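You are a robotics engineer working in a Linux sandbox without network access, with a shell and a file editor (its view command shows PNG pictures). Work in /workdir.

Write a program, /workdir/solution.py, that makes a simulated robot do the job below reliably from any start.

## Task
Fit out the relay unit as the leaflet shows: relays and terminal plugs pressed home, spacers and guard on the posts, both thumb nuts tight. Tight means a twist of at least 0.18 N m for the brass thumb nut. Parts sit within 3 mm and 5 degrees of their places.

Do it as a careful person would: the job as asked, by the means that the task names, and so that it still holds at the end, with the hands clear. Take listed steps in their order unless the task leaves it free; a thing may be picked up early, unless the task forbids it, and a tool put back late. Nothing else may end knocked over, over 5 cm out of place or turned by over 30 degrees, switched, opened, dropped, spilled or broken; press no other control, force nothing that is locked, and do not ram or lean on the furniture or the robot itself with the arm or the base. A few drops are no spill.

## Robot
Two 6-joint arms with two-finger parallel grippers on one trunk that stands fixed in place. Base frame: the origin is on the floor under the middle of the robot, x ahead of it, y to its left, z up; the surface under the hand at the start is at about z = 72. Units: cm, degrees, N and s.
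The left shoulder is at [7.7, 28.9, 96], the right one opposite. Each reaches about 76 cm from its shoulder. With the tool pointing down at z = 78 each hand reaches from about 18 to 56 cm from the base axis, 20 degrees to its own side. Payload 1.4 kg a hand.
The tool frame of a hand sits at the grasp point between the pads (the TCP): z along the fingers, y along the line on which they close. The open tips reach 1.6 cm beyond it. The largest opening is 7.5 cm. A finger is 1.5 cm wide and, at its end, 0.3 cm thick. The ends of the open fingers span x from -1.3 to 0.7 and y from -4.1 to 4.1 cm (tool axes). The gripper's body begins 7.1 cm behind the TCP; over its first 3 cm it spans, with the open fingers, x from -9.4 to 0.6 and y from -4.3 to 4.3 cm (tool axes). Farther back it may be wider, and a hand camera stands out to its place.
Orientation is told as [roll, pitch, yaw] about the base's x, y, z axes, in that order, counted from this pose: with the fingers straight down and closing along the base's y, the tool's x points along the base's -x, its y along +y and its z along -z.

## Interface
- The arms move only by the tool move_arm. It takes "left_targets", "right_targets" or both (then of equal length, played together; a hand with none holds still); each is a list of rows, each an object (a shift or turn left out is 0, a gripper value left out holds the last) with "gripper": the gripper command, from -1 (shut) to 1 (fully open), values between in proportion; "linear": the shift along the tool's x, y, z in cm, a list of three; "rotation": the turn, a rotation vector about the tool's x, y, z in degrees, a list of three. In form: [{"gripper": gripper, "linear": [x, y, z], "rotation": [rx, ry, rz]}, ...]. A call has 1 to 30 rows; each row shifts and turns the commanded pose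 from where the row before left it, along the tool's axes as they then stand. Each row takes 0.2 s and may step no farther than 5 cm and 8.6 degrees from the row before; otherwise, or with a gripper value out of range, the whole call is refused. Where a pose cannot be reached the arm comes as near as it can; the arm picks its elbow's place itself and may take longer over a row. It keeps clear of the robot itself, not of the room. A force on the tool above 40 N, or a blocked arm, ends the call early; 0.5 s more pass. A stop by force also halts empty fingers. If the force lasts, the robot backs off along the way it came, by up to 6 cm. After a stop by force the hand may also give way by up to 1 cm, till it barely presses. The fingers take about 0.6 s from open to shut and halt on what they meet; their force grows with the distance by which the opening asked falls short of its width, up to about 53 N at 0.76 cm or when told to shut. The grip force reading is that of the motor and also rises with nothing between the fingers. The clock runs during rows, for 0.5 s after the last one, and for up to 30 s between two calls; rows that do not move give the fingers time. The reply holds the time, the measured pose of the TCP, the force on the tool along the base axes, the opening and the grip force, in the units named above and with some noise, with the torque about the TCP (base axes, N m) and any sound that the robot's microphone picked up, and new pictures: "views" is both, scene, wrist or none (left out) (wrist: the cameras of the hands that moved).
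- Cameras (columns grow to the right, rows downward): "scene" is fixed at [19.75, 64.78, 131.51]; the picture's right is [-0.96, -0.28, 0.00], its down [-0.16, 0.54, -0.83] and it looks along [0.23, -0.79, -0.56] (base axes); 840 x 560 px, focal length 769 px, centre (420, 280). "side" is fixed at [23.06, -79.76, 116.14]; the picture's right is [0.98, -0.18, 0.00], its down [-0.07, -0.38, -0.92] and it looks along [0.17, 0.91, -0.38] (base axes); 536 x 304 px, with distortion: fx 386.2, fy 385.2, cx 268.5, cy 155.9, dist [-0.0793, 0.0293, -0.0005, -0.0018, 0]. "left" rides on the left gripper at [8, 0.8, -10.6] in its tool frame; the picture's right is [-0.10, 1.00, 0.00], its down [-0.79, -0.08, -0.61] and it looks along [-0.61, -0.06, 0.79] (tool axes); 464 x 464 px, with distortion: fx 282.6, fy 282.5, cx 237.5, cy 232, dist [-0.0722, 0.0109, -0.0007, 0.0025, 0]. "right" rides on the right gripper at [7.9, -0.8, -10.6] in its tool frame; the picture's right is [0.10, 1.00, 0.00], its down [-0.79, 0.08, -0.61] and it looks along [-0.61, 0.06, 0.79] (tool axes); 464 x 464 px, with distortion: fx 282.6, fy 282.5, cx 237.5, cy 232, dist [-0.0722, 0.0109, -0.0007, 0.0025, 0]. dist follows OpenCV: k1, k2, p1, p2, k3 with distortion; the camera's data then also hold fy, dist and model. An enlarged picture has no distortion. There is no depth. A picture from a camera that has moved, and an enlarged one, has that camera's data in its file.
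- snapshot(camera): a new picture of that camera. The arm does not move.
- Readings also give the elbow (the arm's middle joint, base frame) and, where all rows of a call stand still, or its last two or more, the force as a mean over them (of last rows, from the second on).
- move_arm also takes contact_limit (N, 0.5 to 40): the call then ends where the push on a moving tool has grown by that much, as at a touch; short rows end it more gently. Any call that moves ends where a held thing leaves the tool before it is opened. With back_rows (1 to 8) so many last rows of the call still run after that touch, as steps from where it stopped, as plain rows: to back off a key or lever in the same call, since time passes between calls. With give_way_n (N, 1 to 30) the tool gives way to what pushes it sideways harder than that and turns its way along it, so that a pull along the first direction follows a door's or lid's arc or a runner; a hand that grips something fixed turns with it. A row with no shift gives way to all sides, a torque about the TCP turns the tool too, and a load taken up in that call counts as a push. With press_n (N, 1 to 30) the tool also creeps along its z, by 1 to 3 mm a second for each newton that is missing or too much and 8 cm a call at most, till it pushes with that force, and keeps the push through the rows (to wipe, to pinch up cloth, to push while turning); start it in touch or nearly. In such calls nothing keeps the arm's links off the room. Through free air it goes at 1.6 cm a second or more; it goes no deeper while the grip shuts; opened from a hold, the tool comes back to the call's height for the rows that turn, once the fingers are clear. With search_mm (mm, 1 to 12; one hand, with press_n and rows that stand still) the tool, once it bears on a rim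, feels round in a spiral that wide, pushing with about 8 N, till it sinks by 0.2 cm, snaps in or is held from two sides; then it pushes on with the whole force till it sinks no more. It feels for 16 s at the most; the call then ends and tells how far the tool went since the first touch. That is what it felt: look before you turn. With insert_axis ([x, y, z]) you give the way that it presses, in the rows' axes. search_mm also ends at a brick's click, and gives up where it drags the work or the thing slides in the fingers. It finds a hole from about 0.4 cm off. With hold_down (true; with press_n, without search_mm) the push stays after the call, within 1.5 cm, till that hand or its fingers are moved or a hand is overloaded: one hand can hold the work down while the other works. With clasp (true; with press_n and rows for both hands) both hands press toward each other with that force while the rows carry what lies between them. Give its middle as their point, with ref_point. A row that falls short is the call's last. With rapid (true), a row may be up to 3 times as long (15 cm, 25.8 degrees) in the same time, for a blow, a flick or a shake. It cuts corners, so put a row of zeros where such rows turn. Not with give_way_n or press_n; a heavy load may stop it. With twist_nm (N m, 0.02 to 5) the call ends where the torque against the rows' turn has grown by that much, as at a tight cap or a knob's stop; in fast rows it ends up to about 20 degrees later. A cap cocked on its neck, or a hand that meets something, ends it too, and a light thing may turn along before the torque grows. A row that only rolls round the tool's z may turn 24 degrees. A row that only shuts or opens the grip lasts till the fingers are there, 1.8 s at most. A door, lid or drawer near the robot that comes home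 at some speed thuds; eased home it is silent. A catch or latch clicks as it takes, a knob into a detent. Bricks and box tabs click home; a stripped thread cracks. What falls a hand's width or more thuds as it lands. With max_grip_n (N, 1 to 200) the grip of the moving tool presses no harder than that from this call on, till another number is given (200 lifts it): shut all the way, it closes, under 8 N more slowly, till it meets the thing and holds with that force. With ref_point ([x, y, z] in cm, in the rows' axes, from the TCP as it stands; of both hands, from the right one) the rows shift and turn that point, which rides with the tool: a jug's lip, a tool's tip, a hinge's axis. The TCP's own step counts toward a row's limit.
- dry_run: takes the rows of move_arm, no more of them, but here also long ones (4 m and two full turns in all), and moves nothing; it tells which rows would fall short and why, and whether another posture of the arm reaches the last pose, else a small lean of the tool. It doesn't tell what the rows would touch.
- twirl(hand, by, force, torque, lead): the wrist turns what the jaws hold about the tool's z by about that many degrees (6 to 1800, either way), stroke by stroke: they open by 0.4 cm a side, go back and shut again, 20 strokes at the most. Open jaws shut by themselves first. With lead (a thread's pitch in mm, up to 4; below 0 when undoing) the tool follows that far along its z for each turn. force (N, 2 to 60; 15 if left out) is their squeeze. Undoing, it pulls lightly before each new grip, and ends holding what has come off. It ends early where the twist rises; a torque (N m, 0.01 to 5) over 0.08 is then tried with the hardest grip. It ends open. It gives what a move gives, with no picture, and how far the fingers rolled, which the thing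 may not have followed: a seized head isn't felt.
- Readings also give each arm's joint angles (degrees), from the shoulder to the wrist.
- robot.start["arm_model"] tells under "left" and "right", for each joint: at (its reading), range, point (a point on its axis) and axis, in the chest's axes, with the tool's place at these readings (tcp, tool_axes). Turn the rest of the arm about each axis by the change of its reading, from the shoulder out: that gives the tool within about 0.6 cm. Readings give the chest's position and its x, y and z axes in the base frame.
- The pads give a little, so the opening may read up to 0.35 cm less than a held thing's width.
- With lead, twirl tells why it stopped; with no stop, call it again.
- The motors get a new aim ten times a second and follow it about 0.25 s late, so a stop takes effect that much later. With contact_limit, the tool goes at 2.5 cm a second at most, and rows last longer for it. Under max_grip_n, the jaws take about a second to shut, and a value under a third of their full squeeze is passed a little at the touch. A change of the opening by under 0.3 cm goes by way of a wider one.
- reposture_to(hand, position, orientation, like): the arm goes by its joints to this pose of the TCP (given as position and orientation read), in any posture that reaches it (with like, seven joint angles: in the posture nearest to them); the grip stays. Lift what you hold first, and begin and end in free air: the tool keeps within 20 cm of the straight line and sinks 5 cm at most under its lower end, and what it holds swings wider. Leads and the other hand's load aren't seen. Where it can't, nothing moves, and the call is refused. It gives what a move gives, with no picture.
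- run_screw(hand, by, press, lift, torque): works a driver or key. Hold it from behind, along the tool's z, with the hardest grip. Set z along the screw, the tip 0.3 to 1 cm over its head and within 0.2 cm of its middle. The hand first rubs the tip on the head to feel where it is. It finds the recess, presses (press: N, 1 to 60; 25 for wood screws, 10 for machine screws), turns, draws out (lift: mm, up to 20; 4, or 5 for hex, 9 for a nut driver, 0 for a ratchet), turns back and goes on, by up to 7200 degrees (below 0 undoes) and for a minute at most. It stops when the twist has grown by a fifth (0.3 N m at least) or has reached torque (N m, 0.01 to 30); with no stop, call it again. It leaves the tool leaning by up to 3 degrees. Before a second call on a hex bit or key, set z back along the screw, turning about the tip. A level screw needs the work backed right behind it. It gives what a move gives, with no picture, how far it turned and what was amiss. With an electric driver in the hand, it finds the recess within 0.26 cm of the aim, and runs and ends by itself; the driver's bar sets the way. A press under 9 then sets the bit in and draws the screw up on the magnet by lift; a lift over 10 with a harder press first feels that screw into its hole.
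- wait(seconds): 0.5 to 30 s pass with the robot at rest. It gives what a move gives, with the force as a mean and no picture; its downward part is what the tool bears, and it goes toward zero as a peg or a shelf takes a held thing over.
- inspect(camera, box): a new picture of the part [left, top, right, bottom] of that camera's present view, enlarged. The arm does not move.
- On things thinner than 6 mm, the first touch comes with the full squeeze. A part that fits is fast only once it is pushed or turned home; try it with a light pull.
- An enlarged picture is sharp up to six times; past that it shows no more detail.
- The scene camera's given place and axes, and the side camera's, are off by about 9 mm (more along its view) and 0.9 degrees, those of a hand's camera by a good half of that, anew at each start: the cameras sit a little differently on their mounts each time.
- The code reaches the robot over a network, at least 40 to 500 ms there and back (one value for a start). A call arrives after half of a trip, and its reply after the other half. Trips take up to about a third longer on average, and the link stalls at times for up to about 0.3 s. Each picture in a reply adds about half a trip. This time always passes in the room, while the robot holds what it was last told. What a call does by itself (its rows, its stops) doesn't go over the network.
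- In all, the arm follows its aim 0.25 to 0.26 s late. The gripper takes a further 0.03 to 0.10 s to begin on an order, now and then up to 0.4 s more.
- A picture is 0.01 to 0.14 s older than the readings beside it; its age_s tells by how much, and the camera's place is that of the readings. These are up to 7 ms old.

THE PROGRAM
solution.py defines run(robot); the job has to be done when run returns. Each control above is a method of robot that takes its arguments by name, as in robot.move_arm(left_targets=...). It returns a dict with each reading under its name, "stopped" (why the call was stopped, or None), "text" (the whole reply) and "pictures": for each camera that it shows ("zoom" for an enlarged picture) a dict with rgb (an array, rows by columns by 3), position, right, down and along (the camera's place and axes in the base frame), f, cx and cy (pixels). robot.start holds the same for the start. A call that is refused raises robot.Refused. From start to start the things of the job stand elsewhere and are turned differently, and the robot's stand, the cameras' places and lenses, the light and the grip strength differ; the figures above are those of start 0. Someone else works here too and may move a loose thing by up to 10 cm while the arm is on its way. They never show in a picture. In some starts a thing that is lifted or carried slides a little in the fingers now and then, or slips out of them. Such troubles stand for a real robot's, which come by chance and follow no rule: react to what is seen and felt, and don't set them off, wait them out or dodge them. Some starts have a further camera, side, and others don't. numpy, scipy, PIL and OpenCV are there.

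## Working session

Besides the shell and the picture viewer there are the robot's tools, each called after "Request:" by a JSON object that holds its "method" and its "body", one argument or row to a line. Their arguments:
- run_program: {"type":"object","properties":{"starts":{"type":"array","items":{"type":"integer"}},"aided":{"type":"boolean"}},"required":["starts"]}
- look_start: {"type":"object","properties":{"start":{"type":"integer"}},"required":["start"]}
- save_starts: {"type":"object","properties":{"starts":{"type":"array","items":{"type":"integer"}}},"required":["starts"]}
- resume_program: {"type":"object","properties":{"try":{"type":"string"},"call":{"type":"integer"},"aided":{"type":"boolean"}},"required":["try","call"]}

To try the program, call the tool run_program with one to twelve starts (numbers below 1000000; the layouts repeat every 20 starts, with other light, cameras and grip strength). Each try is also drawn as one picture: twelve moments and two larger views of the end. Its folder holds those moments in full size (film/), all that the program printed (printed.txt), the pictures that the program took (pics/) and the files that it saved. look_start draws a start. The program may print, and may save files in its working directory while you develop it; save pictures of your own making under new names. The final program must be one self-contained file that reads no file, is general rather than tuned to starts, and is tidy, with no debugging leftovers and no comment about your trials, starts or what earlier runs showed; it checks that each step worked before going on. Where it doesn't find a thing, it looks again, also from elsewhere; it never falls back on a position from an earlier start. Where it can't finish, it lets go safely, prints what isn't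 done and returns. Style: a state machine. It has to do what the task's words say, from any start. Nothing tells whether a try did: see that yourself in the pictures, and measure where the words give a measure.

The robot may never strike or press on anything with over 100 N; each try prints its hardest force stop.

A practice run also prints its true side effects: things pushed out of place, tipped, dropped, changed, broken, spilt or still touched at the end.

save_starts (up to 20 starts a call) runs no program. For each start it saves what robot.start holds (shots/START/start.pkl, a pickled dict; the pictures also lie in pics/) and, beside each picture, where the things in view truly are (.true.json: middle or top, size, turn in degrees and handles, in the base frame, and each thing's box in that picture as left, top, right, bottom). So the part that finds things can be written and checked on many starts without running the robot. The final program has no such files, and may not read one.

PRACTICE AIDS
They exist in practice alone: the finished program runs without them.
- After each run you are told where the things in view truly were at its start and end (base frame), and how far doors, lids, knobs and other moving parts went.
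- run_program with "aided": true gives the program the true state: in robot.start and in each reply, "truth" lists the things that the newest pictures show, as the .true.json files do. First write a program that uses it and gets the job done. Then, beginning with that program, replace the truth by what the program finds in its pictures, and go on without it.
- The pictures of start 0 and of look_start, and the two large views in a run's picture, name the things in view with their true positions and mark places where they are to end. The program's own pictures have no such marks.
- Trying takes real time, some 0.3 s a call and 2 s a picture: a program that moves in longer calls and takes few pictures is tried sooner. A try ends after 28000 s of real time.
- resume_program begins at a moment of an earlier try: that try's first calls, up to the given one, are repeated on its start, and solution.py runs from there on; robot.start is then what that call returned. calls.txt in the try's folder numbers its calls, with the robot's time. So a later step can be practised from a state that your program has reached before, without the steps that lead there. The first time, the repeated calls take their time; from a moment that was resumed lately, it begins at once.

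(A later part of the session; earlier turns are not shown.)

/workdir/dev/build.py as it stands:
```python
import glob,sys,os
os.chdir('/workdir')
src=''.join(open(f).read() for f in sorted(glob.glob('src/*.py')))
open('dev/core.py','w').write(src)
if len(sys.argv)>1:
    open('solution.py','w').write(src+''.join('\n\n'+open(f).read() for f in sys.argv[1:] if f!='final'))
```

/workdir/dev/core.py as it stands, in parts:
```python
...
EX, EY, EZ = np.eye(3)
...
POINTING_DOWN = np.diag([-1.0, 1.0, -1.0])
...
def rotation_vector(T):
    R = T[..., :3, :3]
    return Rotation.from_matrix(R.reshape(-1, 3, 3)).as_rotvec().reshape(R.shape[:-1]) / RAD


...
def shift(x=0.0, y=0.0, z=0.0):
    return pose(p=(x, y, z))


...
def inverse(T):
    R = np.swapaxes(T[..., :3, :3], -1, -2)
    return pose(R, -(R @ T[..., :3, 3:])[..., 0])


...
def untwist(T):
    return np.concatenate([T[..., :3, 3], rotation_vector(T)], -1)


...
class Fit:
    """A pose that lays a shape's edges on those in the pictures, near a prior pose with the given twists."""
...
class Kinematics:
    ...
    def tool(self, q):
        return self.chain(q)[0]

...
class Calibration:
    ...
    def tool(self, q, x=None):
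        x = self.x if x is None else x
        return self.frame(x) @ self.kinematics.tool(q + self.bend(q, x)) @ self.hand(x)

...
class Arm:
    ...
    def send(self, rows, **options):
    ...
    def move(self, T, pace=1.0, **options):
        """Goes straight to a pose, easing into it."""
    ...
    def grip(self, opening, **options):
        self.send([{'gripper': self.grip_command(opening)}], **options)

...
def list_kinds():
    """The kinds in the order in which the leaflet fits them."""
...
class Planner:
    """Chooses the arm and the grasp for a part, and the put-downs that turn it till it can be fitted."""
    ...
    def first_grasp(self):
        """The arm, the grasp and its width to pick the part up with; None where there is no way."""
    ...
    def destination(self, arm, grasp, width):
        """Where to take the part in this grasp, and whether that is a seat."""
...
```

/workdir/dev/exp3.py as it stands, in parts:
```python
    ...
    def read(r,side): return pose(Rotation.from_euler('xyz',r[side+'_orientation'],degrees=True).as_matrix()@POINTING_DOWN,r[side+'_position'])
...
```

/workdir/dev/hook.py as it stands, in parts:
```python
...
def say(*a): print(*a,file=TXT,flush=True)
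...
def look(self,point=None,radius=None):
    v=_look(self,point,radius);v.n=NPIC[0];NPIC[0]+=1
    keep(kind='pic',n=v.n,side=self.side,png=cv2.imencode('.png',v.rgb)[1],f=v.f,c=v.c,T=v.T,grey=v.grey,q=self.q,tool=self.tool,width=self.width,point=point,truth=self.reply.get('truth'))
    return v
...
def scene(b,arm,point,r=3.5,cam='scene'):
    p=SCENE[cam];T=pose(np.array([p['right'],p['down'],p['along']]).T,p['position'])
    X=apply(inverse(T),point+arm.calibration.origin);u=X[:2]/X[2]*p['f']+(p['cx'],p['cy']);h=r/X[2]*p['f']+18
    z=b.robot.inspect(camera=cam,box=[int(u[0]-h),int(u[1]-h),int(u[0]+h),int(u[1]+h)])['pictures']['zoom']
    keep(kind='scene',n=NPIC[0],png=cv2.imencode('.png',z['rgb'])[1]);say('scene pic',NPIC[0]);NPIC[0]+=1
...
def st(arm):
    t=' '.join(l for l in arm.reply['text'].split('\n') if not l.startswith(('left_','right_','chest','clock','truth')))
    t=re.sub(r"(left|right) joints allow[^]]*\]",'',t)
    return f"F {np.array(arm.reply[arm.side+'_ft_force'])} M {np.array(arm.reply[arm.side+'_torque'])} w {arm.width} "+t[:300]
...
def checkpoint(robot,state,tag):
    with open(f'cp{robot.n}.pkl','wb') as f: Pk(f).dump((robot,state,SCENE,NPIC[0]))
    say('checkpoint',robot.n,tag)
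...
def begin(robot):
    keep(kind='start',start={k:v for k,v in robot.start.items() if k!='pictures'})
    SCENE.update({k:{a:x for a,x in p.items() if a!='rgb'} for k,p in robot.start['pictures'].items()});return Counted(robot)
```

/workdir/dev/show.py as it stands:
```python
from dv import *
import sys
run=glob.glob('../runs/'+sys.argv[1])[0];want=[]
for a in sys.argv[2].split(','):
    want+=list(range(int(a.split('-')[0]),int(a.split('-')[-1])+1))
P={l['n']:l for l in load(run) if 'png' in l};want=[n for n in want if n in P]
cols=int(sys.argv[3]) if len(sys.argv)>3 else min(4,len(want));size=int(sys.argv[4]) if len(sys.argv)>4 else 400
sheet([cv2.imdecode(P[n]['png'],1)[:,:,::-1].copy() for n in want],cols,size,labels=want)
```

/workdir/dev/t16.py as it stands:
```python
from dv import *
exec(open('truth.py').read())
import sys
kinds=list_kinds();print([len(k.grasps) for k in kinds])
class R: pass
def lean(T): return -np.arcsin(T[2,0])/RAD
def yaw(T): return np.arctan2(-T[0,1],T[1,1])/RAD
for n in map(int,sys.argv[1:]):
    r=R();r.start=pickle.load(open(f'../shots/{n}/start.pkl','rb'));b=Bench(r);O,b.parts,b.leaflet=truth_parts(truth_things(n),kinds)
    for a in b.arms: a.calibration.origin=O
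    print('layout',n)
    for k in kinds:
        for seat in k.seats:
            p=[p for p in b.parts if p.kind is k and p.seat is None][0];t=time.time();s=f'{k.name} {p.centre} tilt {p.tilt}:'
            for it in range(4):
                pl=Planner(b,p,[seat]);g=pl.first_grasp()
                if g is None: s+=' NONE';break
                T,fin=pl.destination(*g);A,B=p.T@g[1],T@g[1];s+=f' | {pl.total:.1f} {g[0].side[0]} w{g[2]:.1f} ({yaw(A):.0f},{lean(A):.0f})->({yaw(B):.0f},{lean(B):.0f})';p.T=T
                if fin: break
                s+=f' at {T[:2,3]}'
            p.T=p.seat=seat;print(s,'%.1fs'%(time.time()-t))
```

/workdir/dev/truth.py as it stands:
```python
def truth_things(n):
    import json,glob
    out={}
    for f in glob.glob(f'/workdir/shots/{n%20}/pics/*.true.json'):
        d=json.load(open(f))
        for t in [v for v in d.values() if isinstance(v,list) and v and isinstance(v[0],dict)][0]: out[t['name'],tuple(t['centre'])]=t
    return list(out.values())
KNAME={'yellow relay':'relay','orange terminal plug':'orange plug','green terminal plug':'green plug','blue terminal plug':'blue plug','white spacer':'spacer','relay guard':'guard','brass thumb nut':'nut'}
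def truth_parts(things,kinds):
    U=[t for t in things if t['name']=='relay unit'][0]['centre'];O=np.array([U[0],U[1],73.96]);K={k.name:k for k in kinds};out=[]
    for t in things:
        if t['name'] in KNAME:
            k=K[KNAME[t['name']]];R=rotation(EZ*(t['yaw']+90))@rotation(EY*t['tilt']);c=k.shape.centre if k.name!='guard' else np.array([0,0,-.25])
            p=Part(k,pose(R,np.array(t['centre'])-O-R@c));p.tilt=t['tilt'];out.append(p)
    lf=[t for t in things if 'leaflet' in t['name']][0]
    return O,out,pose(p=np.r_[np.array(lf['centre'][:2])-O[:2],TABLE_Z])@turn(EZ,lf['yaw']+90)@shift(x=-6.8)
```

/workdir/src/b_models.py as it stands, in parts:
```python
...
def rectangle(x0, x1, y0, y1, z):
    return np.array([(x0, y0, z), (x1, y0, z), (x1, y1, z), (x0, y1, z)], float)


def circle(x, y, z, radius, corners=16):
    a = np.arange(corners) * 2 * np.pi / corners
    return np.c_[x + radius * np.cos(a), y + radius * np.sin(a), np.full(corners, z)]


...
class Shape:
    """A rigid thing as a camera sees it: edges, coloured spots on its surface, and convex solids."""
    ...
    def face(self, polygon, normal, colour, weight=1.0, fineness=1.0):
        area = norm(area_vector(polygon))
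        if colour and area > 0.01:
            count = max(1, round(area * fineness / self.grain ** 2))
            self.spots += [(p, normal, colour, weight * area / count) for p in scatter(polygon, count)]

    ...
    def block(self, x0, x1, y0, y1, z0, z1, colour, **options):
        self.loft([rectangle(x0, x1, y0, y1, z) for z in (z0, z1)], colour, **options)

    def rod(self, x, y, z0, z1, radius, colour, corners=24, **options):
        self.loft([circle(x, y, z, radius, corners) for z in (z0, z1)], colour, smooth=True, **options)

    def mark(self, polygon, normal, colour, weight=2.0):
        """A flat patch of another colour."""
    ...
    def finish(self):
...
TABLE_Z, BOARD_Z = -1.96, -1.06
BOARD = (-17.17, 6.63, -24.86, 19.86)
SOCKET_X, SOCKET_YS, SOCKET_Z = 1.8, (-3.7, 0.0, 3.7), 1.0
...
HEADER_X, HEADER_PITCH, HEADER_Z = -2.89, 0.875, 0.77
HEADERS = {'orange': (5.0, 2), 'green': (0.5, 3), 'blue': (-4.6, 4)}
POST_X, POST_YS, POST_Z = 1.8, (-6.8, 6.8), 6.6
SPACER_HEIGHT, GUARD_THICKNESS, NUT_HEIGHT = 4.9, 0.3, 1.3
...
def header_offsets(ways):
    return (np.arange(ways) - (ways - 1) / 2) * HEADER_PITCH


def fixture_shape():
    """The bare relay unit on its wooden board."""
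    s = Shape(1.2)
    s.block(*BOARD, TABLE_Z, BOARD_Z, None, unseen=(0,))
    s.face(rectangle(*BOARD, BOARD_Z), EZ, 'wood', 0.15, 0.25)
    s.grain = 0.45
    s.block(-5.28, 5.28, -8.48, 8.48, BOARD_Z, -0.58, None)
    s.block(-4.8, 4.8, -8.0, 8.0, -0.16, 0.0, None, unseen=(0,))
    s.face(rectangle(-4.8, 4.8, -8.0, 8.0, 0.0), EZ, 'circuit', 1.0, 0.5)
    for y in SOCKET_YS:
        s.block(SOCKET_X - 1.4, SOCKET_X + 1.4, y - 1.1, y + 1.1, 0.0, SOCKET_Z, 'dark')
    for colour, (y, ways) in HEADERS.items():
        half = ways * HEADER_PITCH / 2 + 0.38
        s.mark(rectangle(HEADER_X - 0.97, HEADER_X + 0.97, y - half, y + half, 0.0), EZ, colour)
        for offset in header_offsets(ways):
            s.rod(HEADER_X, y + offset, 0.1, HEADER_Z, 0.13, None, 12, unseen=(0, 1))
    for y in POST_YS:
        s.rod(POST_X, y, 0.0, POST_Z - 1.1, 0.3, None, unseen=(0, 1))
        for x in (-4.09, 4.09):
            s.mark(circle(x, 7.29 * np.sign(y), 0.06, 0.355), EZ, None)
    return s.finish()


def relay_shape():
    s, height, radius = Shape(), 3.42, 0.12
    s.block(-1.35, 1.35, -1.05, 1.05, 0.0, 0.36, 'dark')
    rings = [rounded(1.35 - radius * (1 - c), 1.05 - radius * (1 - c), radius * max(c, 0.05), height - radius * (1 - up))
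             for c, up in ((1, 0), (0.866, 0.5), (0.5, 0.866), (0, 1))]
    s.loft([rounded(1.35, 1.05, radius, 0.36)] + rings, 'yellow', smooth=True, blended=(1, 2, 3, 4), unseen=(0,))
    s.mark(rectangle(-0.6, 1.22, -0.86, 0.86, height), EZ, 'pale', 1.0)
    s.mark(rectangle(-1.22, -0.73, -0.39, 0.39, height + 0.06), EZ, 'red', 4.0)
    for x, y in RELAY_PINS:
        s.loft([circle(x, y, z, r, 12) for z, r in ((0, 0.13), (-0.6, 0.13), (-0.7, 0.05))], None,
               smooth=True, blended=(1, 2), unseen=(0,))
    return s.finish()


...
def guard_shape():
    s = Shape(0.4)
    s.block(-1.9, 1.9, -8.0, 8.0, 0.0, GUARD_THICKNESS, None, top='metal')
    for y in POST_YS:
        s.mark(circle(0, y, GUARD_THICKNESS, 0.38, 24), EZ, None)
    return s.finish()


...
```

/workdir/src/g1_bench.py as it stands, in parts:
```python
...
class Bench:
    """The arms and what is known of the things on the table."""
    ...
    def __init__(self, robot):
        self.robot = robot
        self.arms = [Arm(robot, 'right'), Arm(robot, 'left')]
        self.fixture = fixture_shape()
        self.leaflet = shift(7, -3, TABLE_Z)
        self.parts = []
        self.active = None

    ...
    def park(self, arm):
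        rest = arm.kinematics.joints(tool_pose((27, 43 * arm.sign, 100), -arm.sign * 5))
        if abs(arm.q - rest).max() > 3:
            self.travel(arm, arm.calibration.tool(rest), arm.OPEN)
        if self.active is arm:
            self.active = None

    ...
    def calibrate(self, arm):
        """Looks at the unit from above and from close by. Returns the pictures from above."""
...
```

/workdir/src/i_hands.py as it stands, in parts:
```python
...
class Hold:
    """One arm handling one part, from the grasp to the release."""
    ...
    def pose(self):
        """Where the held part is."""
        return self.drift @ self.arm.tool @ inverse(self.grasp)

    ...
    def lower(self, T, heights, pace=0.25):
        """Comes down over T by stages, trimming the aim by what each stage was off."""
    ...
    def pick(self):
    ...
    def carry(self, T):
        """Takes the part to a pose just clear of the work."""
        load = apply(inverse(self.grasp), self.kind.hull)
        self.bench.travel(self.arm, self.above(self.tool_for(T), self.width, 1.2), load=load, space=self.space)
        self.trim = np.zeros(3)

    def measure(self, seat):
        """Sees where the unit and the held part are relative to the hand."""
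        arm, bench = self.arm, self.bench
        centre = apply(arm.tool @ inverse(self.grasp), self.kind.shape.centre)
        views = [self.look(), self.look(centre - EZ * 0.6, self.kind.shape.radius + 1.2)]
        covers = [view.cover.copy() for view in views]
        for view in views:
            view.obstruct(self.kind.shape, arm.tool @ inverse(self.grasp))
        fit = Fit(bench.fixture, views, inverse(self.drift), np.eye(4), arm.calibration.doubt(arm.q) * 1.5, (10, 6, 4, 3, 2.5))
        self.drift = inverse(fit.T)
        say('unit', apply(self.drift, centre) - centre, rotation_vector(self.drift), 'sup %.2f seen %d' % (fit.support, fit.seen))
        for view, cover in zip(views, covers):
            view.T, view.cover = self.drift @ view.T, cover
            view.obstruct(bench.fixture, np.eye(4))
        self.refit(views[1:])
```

```bash
cd /workdir/dev && python3 build.py && cd dev 2>/dev/null; cd /workdir/dev && python3 t16.py 2 13 8 2>&1 | grep -E "layout|guard|nut|spacer"; python3 - <<'E'
exec(open('truth.py').read())
for n in range(20):
    T=truth_things(n)
    g=[t for t in T if 'guard' in t['name']];u=[t for t in T if t['name']=='relay unit'][0]
    print(n,u['centre'],u['yaw'],[(t['centre'],t['yaw'],t['tilt']) for t in g])
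E
```

```text
layout 2
spacer [-8.80 10.40 1.34] tilt 0: | 1.0 r w1.4 (61,20)->(90,20) 1.0s
spacer [-5.70 16.80 1.34] tilt 0: | 1.1 l w1.4 (-27,20)->(-90,20) 1.1s
guard [-10.84 -10.80 0.74] tilt 8: | 1.0 r w3.8 (88,20)->(90,20) 0.1s
nut [15.50 -25.30 -1.36] tilt 0: | 6.1 r w2.6 (42,40)->(0,40) 0.5s
nut [-16.20 4.70 -0.46] tilt 0: | 1.7 l w2.6 (-74,20)->(-30,20) 0.6s
layout 13
spacer [13.60 19.80 0.44] tilt 0: | 1.9 l w1.4 (-14,40)->(-90,40) 1.0s
spacer [-9.20 0.80 1.34] tilt 0: | 1.0 l w1.4 (-64,20)->(-90,20) 1.2s
guard [-9.46 -14.00 1.04] tilt 6: | 1.1 r w3.8 (93,20)->(90,20) 0.1s
nut [-17.10 -11.50 -0.46] tilt 0: | 1.7 r w2.6 (96,20)->(30,20) 0.6s
nut [2.10 -18.60 -0.46] tilt 0: | 1.8 r w2.6 (18,20)->(45,20) 0.6s
layout 8
spacer [-5.50 -14.80 1.34] tilt 0: | 2.2 r w1.4 (9,40)->(90,40) 0.5s
spacer [-8.00 21.30 0.44] tilt 0: | 2.3 l w1.4 (-47,40)->(-90,40) 0.5s
guard [-11.20 -17.00 1.04] tilt 0: | 2.4 r w3.8 (91,40)->(90,40) 0.1s
nut [7.70 -16.30 -1.16] tilt 19: NONE 0.3s
nut [-15.50 14.10 -0.46] tilt 0: | 2.0 l w2.6 (-67,20)->(-30,20) 0.3s
0 [48.7, -0.3, 76.7] -90.0 [([37.5, -17.3, 74.6], -89.0, 0)]
1 [48.7, -0.3, 76.7] -90.0 [([37.1, -7.4, 73.7], -88.0, 2)]
2 [43.7, -5.3, 76.7] -90.0 [([32.8, -16.1, 74.3], -92.0, 8)]
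3 [43.7, -5.3, 76.7] -90.0 [([32.5, -22.3, 74.6], -89.0, 0)]
4 [48.7, 4.7, 76.7] -90.0 [([37.5, -12.3, 74.6], -89.0, 0)]
5 [48.7, 4.7, 76.7] -90.0 [([38.1, -8.8, 74.6], -86.0, 0)]
6 [53.7, -5.3, 76.7] -90.0 [([43.0, -19.2, 74.6], -96.0, 0)]
7 [43.7, -5.3, 76.7] -90.0 [([32.5, -19.0, 74.6], -103.0, 0)]
8 [53.7, -0.3, 76.7] -90.0 [([42.5, -17.3, 74.6], -89.0, 0)]
9 [48.7, 4.7, 76.7] -90.0 [([36.8, -12.3, 74.6], -87.0, 0)]
10 [43.7, 4.7, 76.7] -90.0 [([32.5, -12.3, 74.6], -93.0, 0)]
11 [43.7, 4.7, 76.7] -90.0 [([32.5, -12.3, 74.6], -89.0, 0)]
12 [48.7, -0.3, 76.7] -90.0 [([40.0, -14.9, 74.2], -90.0, 15)]
13 [43.7, -0.3, 76.7] -90.0 [([34.2, -14.3, 74.6], -87.0, 6)]
14 [53.7, -10.3, 76.7] -90.0 [([41.9, -27.1, 74.6], -93.0, 0)]
15 [43.7, -10.3, 76.7] -90.0 [([32.4, -24.3, 74.6], -85.0, 6)]
16 [48.7, -5.3, 76.7] -90.0 [([37.5, -22.3, 74.6], -89.0, 0)]
17 [43.7, -10.3, 76.7] -90.0 [([32.5, -27.3, 74.6], -89.0, 0)]
18 [43.7, 4.7, 76.7] -90.0 [([33.6, -11.7, 74.6], -90.0, 0)]
19 [43.7, -0.3, 76.7] -90.0 [([32.3, -13.9, 74.6], -91.0, 0)]
```

```bash
cd /workdir/dev && python3 show.py 013_start2 44,46,55,57,58,60 3 520; cat ba.py
```

```text
from dv import *
P0=dict(bx0=-17.15,bx1=6.7,by0=-25.,by1=19.8,bz=-1.06,tz=-1.96,plx=5.3,ply=8.5,plz=-.56,px=4.8,py=8.,pt=.16,sx=1.8,sy=3.7,shx=1.4,shy=1.1,sh=1.0,
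 hx=-2.9,hw=.97,hm=.37,oy=5.,gy=.5,by=-4.6,pitch=.88,pr=.13,ph=.77,tx=1.8,ty=6.8,tr=.3,cx=4.1,cy=7.3,cz=.07,cr=.355,hz=0.,yaw=0.)
def make(p):
    g=type('g',(),p);s=Shape(1.2)
    R=rotation(EZ*g.yaw)
    s.loft([rectangle(g.bx0,g.bx1,g.by0,g.by1,z)@R.T for z in(g.tz,g.bz)],None);s.grain=.45
    s.block(-g.plx,g.plx,-g.ply,g.ply,g.bz,g.plz,None);s.block(-g.px,g.px,-g.py,g.py,-g.pt,0,None,unseen=(0,))
    for y in(-g.sy,0,g.sy): s.block(g.sx-g.shx,g.sx+g.shx,y-g.shy,y+g.shy,0,g.sh,None)
    for y,w in((g.oy,2),(g.gy,3),(g.by,4)):
        h=w*g.pitch/2+g.hm;s.mark(rectangle(g.hx-g.hw,g.hx+g.hw,y-h,y+h,g.hz),EZ,None)
        for o in (np.arange(w)-(w-1)/2)*g.pitch: s.rod(g.hx,y+o,.1,g.ph,g.pr,None,12,unseen=(0,1))
    for y in(-1,1):
        s.rod(g.tx,y*g.ty,0,5.5,g.tr,None,unseen=(0,1))
        for x in(-1,1): s.mark(circle(x*g.cx,y*g.cy,g.cz,g.cr),EZ,None)
    return s.finish()
V=[]
for run in sorted(glob.glob('../runs/010_*')):
    L=load(run)
    for u in [l for l in L if l['kind']=='unit']:
        l=[l for l in L if l['kind']=='pic' and l['n']==u['n']][0];v=view_of(l);v.obstruct(finger_shape(7.5),l['tool']);v.T=u['camera'];V.append(v)
print(len(V));p=dict(P0);K=list(p)
sd=np.array([0.003 if k in('px','py','ty','sy','tx') else .2 for k in K]+[1,1,1,1])
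import sys
if len(sys.argv)>1: sd[-4:]=1e-4
for it in range(3):
    F=make(p);D=[]
    for k in K:
        G=make({**p,k:p[k]+1e-5});D.append((G.edge-F.edge)/1e-5)
    D=np.stack(D,-1);key={tuple(e):i for i,e in enumerate(F.edge)};A=np.diag(sd**-2.);b=np.r_[[p[k]-P0[k] for k in K],0,0,0,0]/sd**2;rr=[]
    for v in V:
        f=Fit(F,[v],np.eye(4),np.eye(4),np.eye(6)*5,(3,2.5));v.T=inverse(f.T)@v.T;f.T=np.eye(4);P,N,O,S,Sh=f.pair(F,v,2.5);v.tone=None
        miss=(P*N).sum(1)-O;J=np.c_[N,np.cross(P,N)*RAD];w=S*Sh/(1+(miss/0.8)**2)**2
        X=apply(inverse(v.T),P);ac=(N@v.T[:3,:3]*X[:,2:])[:,:2]/v.f;x=X[:,:2]/X[:,2:]
        Kk=np.c_[np.einsum('ni,nik->nk',N,D[[key[tuple(e)] for e in P]]),(ac*x).sum(1)*v.f/100,ac,(ac*x).sum(1)*(x*x).sum(1)*v.f/100]
        JW=J.T*w;Hi=np.linalg.inv(JW@J);B=JW@Kk;A+=(Kk.T*w)@Kk-B.T@Hi@B;b+=(Kk.T*w)@miss-B.T@Hi@(JW@miss);rr.append(np.sqrt((w*miss**2).sum()/w.sum()))
    d=-np.linalg.solve(A,b)
    for k,x in zip(K,d): p[k]+=x
    print('rms',np.mean(rr).round(3),'intr',d[-4:],' '.join(f'{k}={p[k]:.3f}' for k in K))
```

View /workdir/view/a.png

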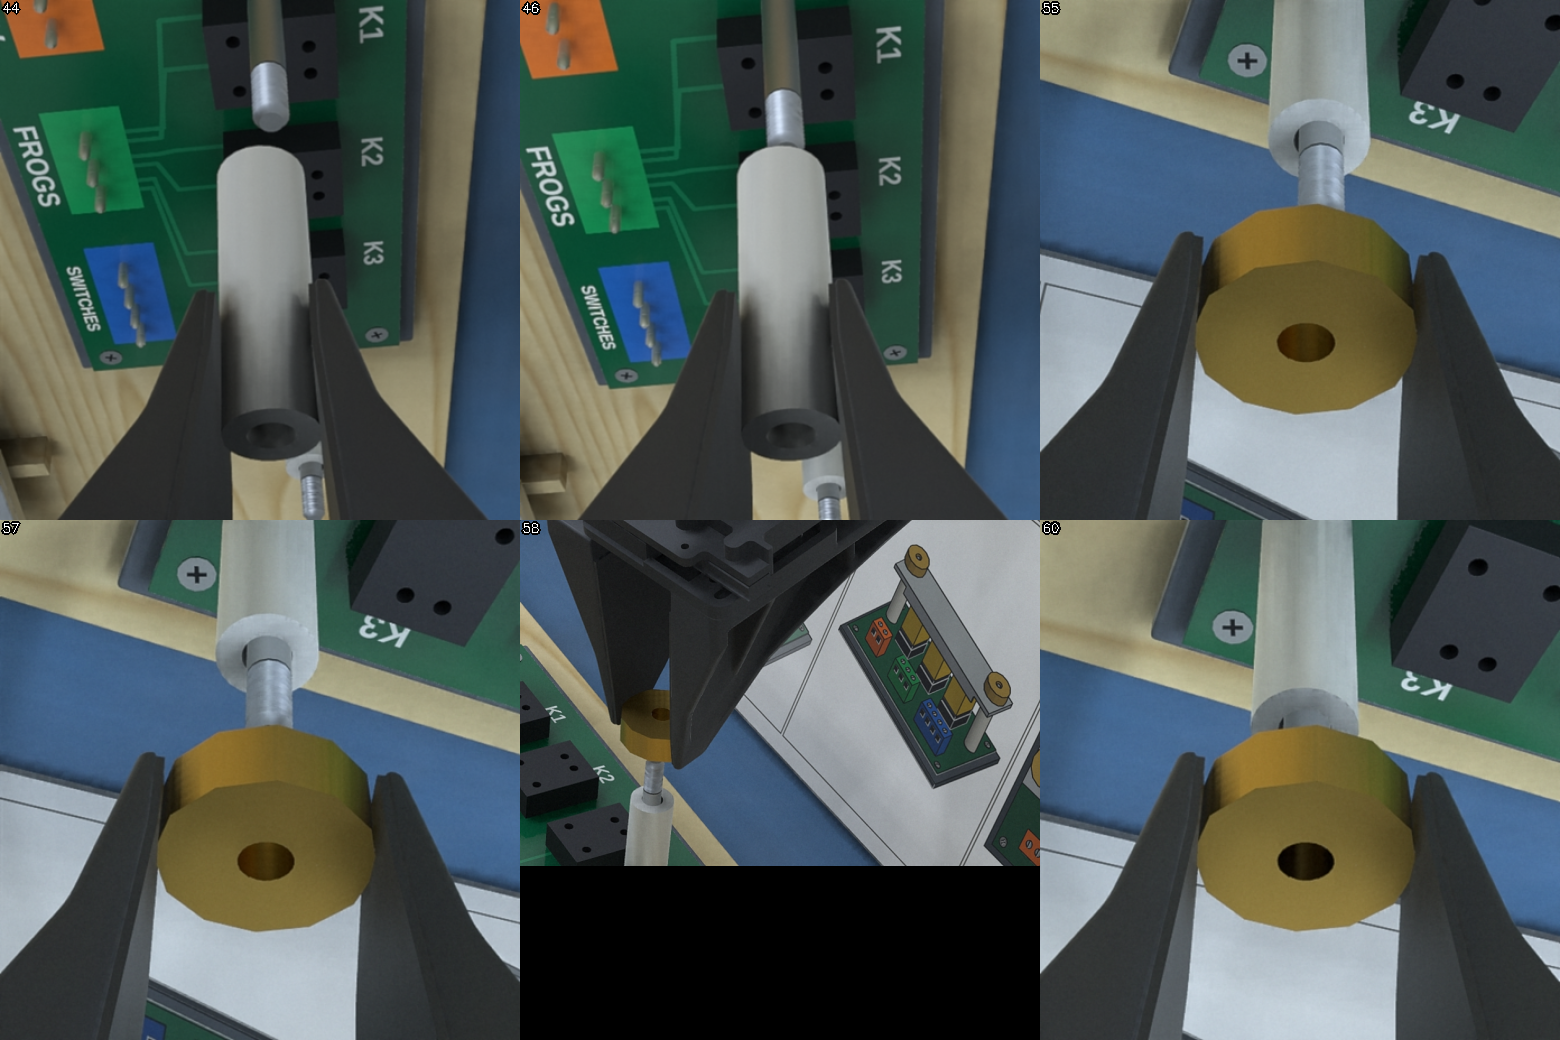

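```bash
cd /workdir && python3 - <<'E'
import re
s=open('src/b_models.py').read()
old=s[s.index('def fixture_shape'):s.index('def relay_shape')]
new='''def unit_shape(board=False):
    """The bare relay unit, alone or where it first stands on its wooden board."""
    s = Shape(1.2)
    if board:
        s.block(*BOARD, TABLE_Z, BOARD_Z, None, unseen=(0,))
        s.face(rectangle(*BOARD, BOARD_Z), EZ, 'wood', 0.15, 0.25)
    s.grain = 0.45
    s.block(-5.28, 5.28, -8.48, 8.48, BOARD_Z, -0.58, None)
    s.block(-4.8, 4.8, -8.0, 8.0, -0.16, 0.0, None, unseen=(0,))
    s.face(rectangle(-4.8, 4.8, -8.0, 8.0, 0.0), EZ, 'circuit', 1.0, 0.5)
    for y in SOCKET_YS:
        s.block(SOCKET_X - 1.4, SOCKET_X + 1.4, y - 1.1, y + 1.1, 0.0, SOCKET_Z, 'dark')
    for colour, (y, ways) in HEADERS.items():
        half = ways * HEADER_PITCH / 2 + 0.38
        s.mark(rectangle(HEADER_X - 0.97, HEADER_X + 0.97, y - half, y + half, 0.0), EZ, colour)
        for offset in header_offsets(ways):
            s.rod(HEADER_X, y + offset, 0.1, HEADER_Z, 0.13, None, 12, unseen=(0, 1))
    for y in POST_YS:
        s.rod(POST_X, y, 0.0, POST_Z - 1.1, 0.3, None, unseen=(0, 1))
        for x in (-4.09, 4.09):
            s.mark(circle(x, 7.29 * np.sign(y), 0.06, 0.355), EZ, None)
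    return s.finish()


'''
s=s.replace(old,new)
s=s.replace("""    s.block(-1.9, 1.9, -8.0, 8.0, 0.0, GUARD_THICKNESS, None, top='metal')
""","""    s.block(-1.9, 1.9, -8.0, 8.0, 0.0, GUARD_THICKNESS, None, top='metal')
    for x in (-1.9, 1.7):
        s.block(x, x + 0.2, -5.7, 5.7, -0.8, 0.0, None, unseen=(1,))
""")
open('src/b_models.py','w').write(s)
s=open('src/g1_bench.py').read()
s=s.replace("self.fixture = fixture_shape()","self.fixture, self.unit = unit_shape(board=True), unit_shape()")
open('src/g1_bench.py','w').write(s)
s=open('src/i_hands.py').read()
s=s.replace("fit = Fit(bench.fixture, views,","fit = Fit(bench.unit, views,")
open('src/i_hands.py','w').write(s)
E
cat > dev/exp5.py <<'E'
def down_axis(arm): return (arm.kinematics.tool(arm.q)[:3,:3].T@-EZ).tolist()
def approach(h,S,off=(0,0,0)):
    e=h.kind.entry;h.carry(shift(z=e+0.5)@S);h.lower(S,[e+1.0]);h.measure(S);h.lower(S,[e+.7,e+.45]);h.measure(S);h.lower(shift(*off)@S,[e+.35,e+.25])
def run(robot):
    n=int(os.getcwd().split('start')[-1]);robot=begin(robot)
    b=Bench(robot);kinds=list_kinds();O,b.parts,b.leaflet=truth_parts(truth_things(n),kinds)
    for arm in b.arms[::-1]: b.park(arm)
    for arm in b.arms: b.calibrate(arm)
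    offs=[[(0.2,0,0),(0,-.3,0),(0,0,0)],[(-.15,.15,0),(0,0,0)],[(0,0,0)],[(0,0,0)]]
    for k in kinds[4:]:
      for seat in k.seats:
        for p in [p for p in b.parts if p.kind is k and p.seat is None and p.tilt==0]:
            pl=Planner(b,p,[seat]);g=pl.first_grasp()
            if g and pl.destination(*g)[1]: break
        else: continue
        checkpoint(robot,(b,kinds),k.name)
        if k.name=='nut': return
        arm=g[0];S=pl.destination(*g)[0];say('\n====',k.name,arm.side,'width',g[2],'tool at seat',rotation_vector(S@g[1]@pose(POINTING_DOWN)))
        h=Hold(b,arm,p,g[1],g[2]);h.pick();e=k.entry
        for i,off in enumerate(offs.pop(0)):
            if i: arm.move(shift(z=e+1-untwist(inverse(S)@h.pose)[2])@arm.tool,0.8)
            approach(h,S,off);say('OFFSET',off,untwist(inverse(S)@h.pose));scene(b,arm,S[:3,3]+EZ*e,9 if k.name=='guard' else 3.5)
            if k.name=='guard': checkpoint(robot,(b,kinds,h,S),'guard hover')
            t=arm.reply['clock'];arm.send([{}]*5,press_n=6,insert_axis=down_axis(arm),search_mm=4);say('SEARCH %.1fs'%(arm.reply['clock']-t),untwist(inverse(S)@h.pose),st(arm))
            h.measure(S);say('seen',untwist(inverse(S)@h.pose));scene(b,arm,S[:3,3]+EZ*e,9 if k.name=='guard' else 3.5)
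        arm.grip(h.width+0.9);arm.move(shift(z=5)@arm.tool);h.look(S[:3,3]+EZ,6)
        p.T=p.seat=S
E
python3 dev/build.py dev/hook.py dev/truth.py dev/exp5.py; sed -i 's/t\[:300\]/t[:420]/' dev/hook.py; python3 dev/build.py dev/hook.py dev/truth.py dev/exp5.py; cd dev; python3 t16.py 3 5 6 | grep -E "layout|guard|nut|spacer"
```

```text
layout 3
spacer [-18.20 14.30 0.44] tilt 0: | 1.1 r w1.4 (90,20)->(90,20) 0.8s
spacer [-0.90 15.90 1.34] tilt 0: | 1.1 l w1.4 (-0,20)->(-90,20) 0.8s
guard [-11.20 -17.00 0.64] tilt 0: | 0.7 r w3.8 (91,20)->(90,20) 0.1s
nut [-4.30 -27.00 -1.36] tilt 0: | 1.6 r w2.6 (50,20)->(30,20) 0.4s
nut [-11.80 -2.20 -0.46] tilt 0: | 1.7 l w2.6 (-67,20)->(-30,20) 0.5s
layout 5
spacer [-11.00 4.90 1.34] tilt 0: | 1.3 r w1.4 (43,30)->(90,30) 0.6s
spacer [3.00 21.10 0.44] tilt 0: | 1.1 l w1.4 (-0,20)->(-90,20) 0.7s
guard [-10.60 -13.50 0.64] tilt 0: | 2.0 l w3.8 (-86,20)->(-90,20) 0.1s
nut [-3.10 14.50 -0.46] tilt 0: | 2.0 l w2.6 (-7,20)->(-30,20) 0.3s
nut [0.30 -15.80 -0.46] tilt 0: | 2.7 l w2.6 (-55,30)->(-30,30) 0.3s
layout 6
spacer [1.70 15.30 1.34] tilt 0: | 2.6 r w1.4 (48,40)->(90,40) 0.5s
spacer [-8.10 10.50 1.34] tilt 0: | 2.9 l w1.4 (-41,30)->(-15,30) 0.4s
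guard [-10.70 -13.90 0.64] tilt 0: | 3.2 r w3.8 (84,40)->(90,40) 0.1s
nut [-15.80 3.50 -0.46] tilt 0: | 1.8 r w2.6 (44,20)->(15,20) 0.3s
nut [-17.00 -5.00 -0.46] tilt 0: | 2.6 l w2.6 (-48,30)->(-30,30) 0.2s
```

Request:
{"method": "run_program", "body": {
  "starts": [3,5,6]
}}

```text
start 3: the program ran to its end; ended at 290 s after 164 calls; force stops 0; side effects: none; picture: runs/014_start3/film.png
truly, at the start (base frame, cm): white spacer middle [25.5, 9.0, 74.4], turned -120.0 degrees; white spacer middle [42.8, 10.6, 75.3], turned -60.0 degrees; relay guard middle [32.5, -22.3, 74.6], turned -89.0 degrees; yellow relay middle [55.1, 10.6, 73.3], turned -75.0 degrees; yellow relay middle [41.2, -21.4, 75.0], turned -98.0 degrees; yellow relay middle [48.1, -20.9, 75.0], turned 46.0 degrees; orange terminal plug middle [25.0, 3.1, 72.7], turned -108.0 degrees; green terminal plug middle [24.3, -15.1, 73.0], turned -14.0 degrees; blue terminal plug middle [27.1, -27.5, 73.9], turned 139.0 degrees; brass thumb nut middle [39.4, -32.3, 72.6], turned 170.0 degrees; brass thumb nut middle [31.9, -7.5, 73.5], turned 143.0 degrees; relay unit middle [43.7, -5.3, 76.7], turned -90.0 degrees; relay unit leaflet middle [61.4, -12.4, 86.5], turned -91.0 degrees
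truly, at the end (base frame, cm): white spacer middle [44.7, -16.6, 73.5], turned -3.0 degrees; white spacer middle [45.4, 1.6, 76.5], turned -152.0 degrees; relay guard middle [45.4, -5.3, 79.0], turned -90.0 degrees; yellow relay middle [55.1, 10.6, 73.3], turned -75.0 degrees; yellow relay middle [41.2, -21.4, 75.0], turned -98.0 degrees; yellow relay middle [48.1, -20.9, 75.0], turned 46.0 degrees; orange terminal plug middle [25.0, 3.1, 72.7], turned -108.0 degrees; green terminal plug middle [24.3, -15.1, 73.0], turned -14.0 degrees; blue terminal plug middle [27.1, -27.5, 73.9], turned 139.0 degrees; brass thumb nut middle [39.4, -32.3, 72.6], turned 170.0 degrees; brass thumb nut middle [31.9, -7.5, 73.5], turned 143.0 degrees; relay unit middle [43.7, -5.3, 76.7], turned -90.0 degrees; relay unit leaflet middle [61.4, -12.4, 86.5], turned -91.0 degrees

start 5: the program ran to its end; ended at 279 s after 164 calls; force stops 0; side effects: none; picture: runs/014_start5/film.png
truly, at the start (base frame, cm): white spacer middle [37.7, 9.6, 75.3], turned -137.0 degrees; white spacer middle [51.7, 25.8, 74.4], turned -150.0 degrees; relay guard middle [38.1, -8.8, 74.6], turned -86.0 degrees; yellow relay middle [46.0, 26.9, 74.1], turned -44.0 degrees; yellow relay middle [51.5, 21.3, 75.0], turned 72.0 degrees; yellow relay middle [57.4, 15.1, 74.1], turned -10.0 degrees; orange terminal plug middle [33.8, 9.4, 73.9], turned -179.0 degrees; green terminal plug middle [56.6, -11.7, 73.6], turned 17.0 degrees; blue terminal plug middle [37.8, 16.7, 73.9], turned 51.0 degrees; brass thumb nut middle [45.6, 19.2, 73.5], turned -157.0 degrees; brass thumb nut middle [49.0, -11.1, 73.5], turned -85.0 degrees; relay unit middle [48.7, 4.7, 76.7], turned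 -90.0 degrees; relay unit leaflet middle [66.9, 2.2, 86.5], turned -90.0 degrees
truly, at the end (base frame, cm): white spacer middle [50.6, -2.1, 76.5], turned -84.0 degrees; white spacer middle [50.6, 11.5, 76.5], turned 114.0 degrees; relay guard middle [50.6, 4.6, 78.8], turned -90.0 degrees; yellow relay middle [46.0, 26.9, 74.1], turned -44.0 degrees; yellow relay middle [51.5, 21.3, 75.0], turned 72.0 degrees; yellow relay middle [57.4, 15.1, 74.1], turned -10.0 degrees; orange terminal plug middle [33.8, 9.4, 73.9], turned -179.0 degrees; green terminal plug middle [56.6, -11.7, 73.6], turned 17.0 degrees; blue terminal plug middle [37.8, 16.7, 73.9], turned 51.0 degrees; brass thumb nut middle [45.6, 19.2, 73.5], turned -157.0 degrees; brass thumb nut middle [49.0, -11.1, 73.5], turned -85.0 degrees; relay unit middle [48.7, 4.7, 76.7], turned -90.0 degrees; relay unit leaflet middle [66.9, 2.2, 86.5], turned -90.0 degrees

start 6: the program ran to its end; ended at 319 s after 165 calls; force stops 0; side effects: none; picture: runs/014_start6/film.png
truly, at the start (base frame, cm): white spacer middle [55.4, 10.0, 75.3], turned 168.0 degrees; white spacer middle [45.6, 5.2, 75.3], turned -131.0 degrees; relay guard middle [43.0, -19.2, 74.6], turned -96.0 degrees; yellow relay middle [63.3, 10.1, 73.3], turned 92.0 degrees; yellow relay middle [45.2, 9.8, 75.0], turned 115.0 degrees; yellow relay middle [55.6, -29.4, 75.0], turned -103.0 degrees; orange terminal plug middle [45.8, 17.6, 73.0], turned -35.0 degrees; green terminal plug middle [40.3, 6.5, 73.9], turned -17.0 degrees; blue terminal plug middle [53.6, -23.8, 73.9], turned -52.0 degrees; brass thumb nut middle [37.9, -1.8, 73.5], turned -166.0 degrees; brass thumb nut middle [36.7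, -10.3, 73.5], turned 132.0 degrees; relay unit middle [53.7, -5.3, 76.7], turned -90.0 degrees; relay unit leaflet middle [72.5, -10.4, 86.5], turned -90.0 degrees
truly, at the end (base frame, cm): white spacer middle [55.5, -12.1, 76.5], turned -160.0 degrees; white spacer middle [55.5, 1.5, 76.5], turned -160.0 degrees; relay guard middle [61.6, -5.4, 73.1], turned -90.0 degrees; yellow relay middle [63.3, 10.1, 73.3], turned 92.0 degrees; yellow relay middle [45.2, 9.8, 75.0], turned 115.0 degrees; yellow relay middle [55.6, -29.4, 75.0], turned -103.0 degrees; orange terminal plug middle [45.8, 17.6, 73.0], turned -35.0 degrees; green terminal plug middle [40.3, 6.5, 73.9], turned -17.0 degrees; blue terminal plug middle [53.6, -23.8, 73.9], turned -52.0 degrees; brass thumb nut middle [37.9, -1.8, 73.5], turned -166.0 degrees; brass thumb nut middle [36.7, -10.3, 73.5], turned 132.0 degrees; relay unit middle [53.7, -5.3, 76.7], turned -90.0 degrees; relay unit leaflet middle [72.5, -10.4, 86.5], turned -90.0 degrees
```

```bash
cd /workdir && for n in 3 5 6; do echo "#### $n"; grep -E "====|OFFSET|SEARCH|^seen|checkpoint|closed|pick fit" runs/014_start$n/out.txt | cut -c1-430; done
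```

```text
#### 3
checkpoint 31 spacer
==== spacer right width 1.4 tool at seat [15.69 -15.69 89.00]
pick fit [0.14 -0.19 0.01 0.78 0.45 -4.17] sup 0.88 match 0.48 pic 14
closed 1.33 1.4 27.2
OFFSET (0.2, 0, 0) [0.20 -0.02 6.93 -0.17 -0.15 0.06]
SEARCH 17.9s [0.57 0.23 6.34 3.38 -3.32 -0.45] F [3.00 0.30 10.60] M [0.11 0.04 0.09] w 1.28  the right tool went since the first touch: [0.04, -0.01, -0.05]
seen [0.66 0.36 6.47 2.78 -3.21 -0.47]
OFFSET (0, -0.3, 0) [0.16 -0.43 6.57 -0.52 0.25 0.10]
SEARCH 17.8s [0.44 -0.23 6.31 2.30 -2.94 -0.43] F [-1.60 -0.10 8.40] M [0.02 0.09 0.00] w 1.28  the right tool went since the first touch: [0.04, 0.07, -0.05]
seen [0.43 -0.36 6.41 2.33 -2.87 -0.27]
OFFSET (0, 0, 0) [-0.51 -0.65 6.22 -1.50 1.95 -0.21]
SEARCH 7.4s [-0.72 -1.11 0.02 -2.31 3.19 -0.87] F [0.50 -0.10 0.60] M [-0.04 0.04 0.01] w 1.28  the right tool went since the first touch: [0.02, -0.2, -1.31] stopped in row 5 (right hand): it sank and bears again, or is held from two sides; the commanded pose is now the measured one
seen [-0.75 -1.15 0.03 -2.01 3.07 -0.84]
checkpoint 92 spacer
==== spacer left width 1.4 tool at seat [-15.69 -15.69 -89.00]
pick fit [-0.20 -0.01 -0.25 -0.26 0.14 -1.62] sup 0.94 match 0.75 pic 41
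closed 1.28 1.4 26.6
OFFSET (-0.15, 0.15, 0) [-0.25 -0.05 6.71 -0.26 0.78 0.30]
SEARCH 11.1s [0.06 0.19 -0.08 0.08 0.20 0.40] F [0.40 -0.20 4.00] M [0.04 0.06 0.03] w 1.28  the left tool went since the first touch: [0.21, -0.11, -6.5]
seen [-0.01 0.07 0.03 -0.39 -0.27 0.29]
OFFSET (0, 0, 0) [-0.03 0.21 6.44 0.30 0.10 0.38]
SEARCH 7.9s [-0.03 0.23 0.05 0.23 0.81 0.43] F [0.80 0.00 -1.10] M [0.03 -0.01 0.03] w 1.26  the left tool went since the first touch: [0.11, 0.04, -5.26] stopped in row 5 (left hand): it sank and bears again, or is held from two sides; the commanded pose is now the measured one
seen [-0.07 0.07 0.09 -0.21 0.10 0.31]
checkpoint 136 guard
==== guard right width 3.8 tool at seat [15.69 -15.69 89.00]
pick fit [0.27 0.10 -0.21 1.19 -0.02 0.34] sup 0.84 match 0.96 pic 60
closed 3.77 3.8 28.3
OFFSET (0, 0, 0) [0.00 -0.08 1.99 0.43 0.56 0.11]
checkpoint 157 guard hover
SEARCH 19.0s [0.16 -0.02 0.32 1.84 0.47 0.10] F [2.80 2.40 7.30] M [-0.14 0.02 -0.11] w 3.77  the right tool went since the first touch: [0.0, 0.05, -0.07]
seen [0.14 -0.01 0.40 0.46 0.42 0.13]
checkpoint 164 nut
#### 5
checkpoint 32 spacer
==== spacer right width 1.4 tool at seat [23.51 -23.51 87.75]
pick fit [0.03 -0.06 -0.17 0.34 0.24 -1.74] sup 0.87 match 0.49 pic 14
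closed 1.3 1.4 29.9
OFFSET (0.2, 0, 0) [0.16 -0.02 6.86 -0.20 -0.09 -0.15]
SEARCH 18.1s [0.51 0.57 6.24 4.78 -4.52 -0.26] F [2.00 -0.10 8.30] M [0.01 0.20 0.07] w 1.3  the right tool went since the first touch: [0.07, -0.01, -0.03]
seen [0.55 0.59 6.29 5.11 -3.92 -0.03]
OFFSET (0, -0.3, 0) [0.01 -0.39 6.47 -0.49 0.90 -0.14]
SEARCH 4.0s [-0.03 -0.03 5.25 0.60 0.58 0.07] F [0.10 -1.50 0.40] M [-0.03 0.00 0.01] w 1.3  the right tool went since the first touch: [0.03, 0.11, -1.2] stopped in row 5 (right hand): it sank and bears again, or is held from two sides; the commanded pose is now the measured one
seen [-0.05 0.02 5.23 0.66 0.67 0.20]
OFFSET (0, 0, 0) [0.00 -0.02 6.62 -0.36 0.11 0.14]
SEARCH 14.7s [-0.00 0.05 1.70 -1.31 1.52 -0.90] F [-0.60 0.10 -0.30] M [0.12 -0.10 -0.09] w 1.3  the right tool went since the first touch: [0.02, 0.01, -3.53] stopped in row 5 (right hand): it sank and bears again, or is held from two sides; the commanded pose is now the measured one
seen [-0.04 0.02 1.68 -0.86 1.42 -0.80]
checkpoint 93 spacer
==== spacer left width 1.4000000000000001 tool at seat [-15.69 -15.69 -89.00]
pick fit [0.16 -0.22 -0.20 0.35 -0.34 0.65] sup 0.95 match 0.79 pic 41
closed 1.25 1.4000000000000001 29.8
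OFFSET (-0.15, 0.15, 0) [0.09 -0.30 6.65 -0.35 -0.30 -0.19]
SEARCH 11.0s [-0.31 -0.17 0.06 -0.00 0.19 0.09] F [1.00 -0.40 3.90] M [0.01 0.05 0.02] w 1.25  the left tool went since the first touch: [0.23, 0.04, -6.49]
seen [-0.12 -0.13 0.13 0.44 -0.21 -0.09]
OFFSET (0, 0, 0) [-0.01 -0.09 6.47 -0.62 -0.73 0.17]
SEARCH 23.3s [-0.06 -0.11 0.02 -1.87 -1.60 0.03] F [-5.10 3.80 6.50] M [-0.13 -0.12 0.04] w 1.25  the left tool went since the first touch: [0.04, 0.0, -0.04]
seen [-0.01 -0.10 0.13 0.07 -1.83 0.02]
checkpoint 137 guard
==== guard left width 3.8 tool at seat [-15.69 -15.69 -89.00]
pick fit [0.15 -0.02 -0.16 -0.01 0.43 0.46] sup 0.88 match 0.96 pic 60
closed 3.77 3.8 30.7
OFFSET (0, 0, 0) [-0.02 0.02 1.43 0.63 0.54 0.15]
checkpoint 157 guard hover
SEARCH 18.6s [-0.03 -0.29 -0.09 -0.57 0.46 0.39] F [5.60 -1.00 7.10] M [-0.20 0.00 -0.13] w 3.77  the left tool went since the first touch: [0.11, -0.11, -0.27]
seen [0.09 -0.10 -0.01 -0.03 0.35 0.10]
checkpoint 164 nut
#### 6
checkpoint 31 spacer
==== spacer right width 1.4000000000000001 tool at seat [31.30 -31.30 85.99]
pick fit [-0.03 -0.02 0.09 -0.57 -0.02 0.48] sup 0.45 match 0.74 pic 14
closed 1.25 1.4000000000000001 29.4
OFFSET (0.2, 0, 0) [-0.02 0.03 6.63 -0.43 0.14 -0.03]
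SEARCH 12.6s [-0.06 0.01 0.01 -1.26 0.24 -0.00] F [-2.50 -1.50 3.40] M [-0.04 -0.09 0.04] w 1.25  the right tool went since the first touch: [-0.04, 0.11, -5.28]
seen [-0.07 -0.00 0.01 0.06 2.69 -0.40]
OFFSET (0, -0.3, 0) [0.28 -0.34 6.83 -0.40 -0.36 0.11]
SEARCH 19.1s [0.13 0.27 6.22 6.11 1.94 0.11] F [-3.60 -0.50 7.30] M [0.10 -0.03 -0.04] w 1.25  the right tool went since the first touch: [0.05, -0.01, -0.04]
seen [0.09 0.43 6.17 5.97 2.12 0.13]
OFFSET (0, 0, 0) [-0.00 -0.03 6.86 0.25 -0.64 -0.11]
SEARCH 23.4s [-0.10 0.10 0.56 -1.29 0.07 -0.93] F [-3.90 -2.60 4.10] M [0.09 0.04 0.03] w 1.25  the right tool went since the first touch: [0.08, 0.03, -4.49]
seen [-0.00 -0.03 0.79 -0.75 0.83 -1.23]
checkpoint 93 spacer
==== spacer left width 1.4 tool at seat [-31.30 -31.30 -85.99]
pick fit [-0.31 -0.11 -0.16 -0.41 0.18 -1.61] sup 0.62 match 0.65 pic 41
closed 1.25 1.4 30.8
OFFSET (-0.15, 0.15, 0) [-0.30 -0.15 6.83 -0.08 0.05 0.03]
SEARCH 13.0s [0.09 -0.01 -0.12 0.11 -0.92 0.00] F [2.30 -0.30 0.40] M [0.08 0.07 0.02] w 1.25 
seen [0.01 0.06 0.03 -0.45 -2.02 -0.24]
OFFSET (0, 0, 0) [0.08 -0.02 6.96 -0.29 0.43 0.03]
SEARCH 12.9s [0.07 -0.04 -0.15 -0.58 0.25 0.11] F [-0.80 1.00 2.20] M [0.10 -0.01 0.05] w 1.25 
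seen [-0.02 0.03 0.03 -1.23 -0.85 -0.01]
checkpoint 137 guard
==== guard right width 3.8 tool at seat [31.30 -31.30 85.99]
pick fit [0.16 0.26 -0.20 0.85 -0.10 0.07] sup 0.83 match 0.97 pic 60
closed 3.75 3.8 27.0
OFFSET (0, 0, 0) [0.15 0.16 2.26 0.03 -0.26 0.06]
checkpoint 158 guard hover
SEARCH 18.7s [0.73 -0.01 1.76 5.93 -5.94 1.75] F [-2.80 0.10 6.30] M [0.14 0.02 -0.01] w 3.75  the right tool went since the first touch: [0.32, 0.04, -0.03]
seen [0.77 0.13 1.63 2.03 -6.11 2.64]
checkpoint 165 nut
```

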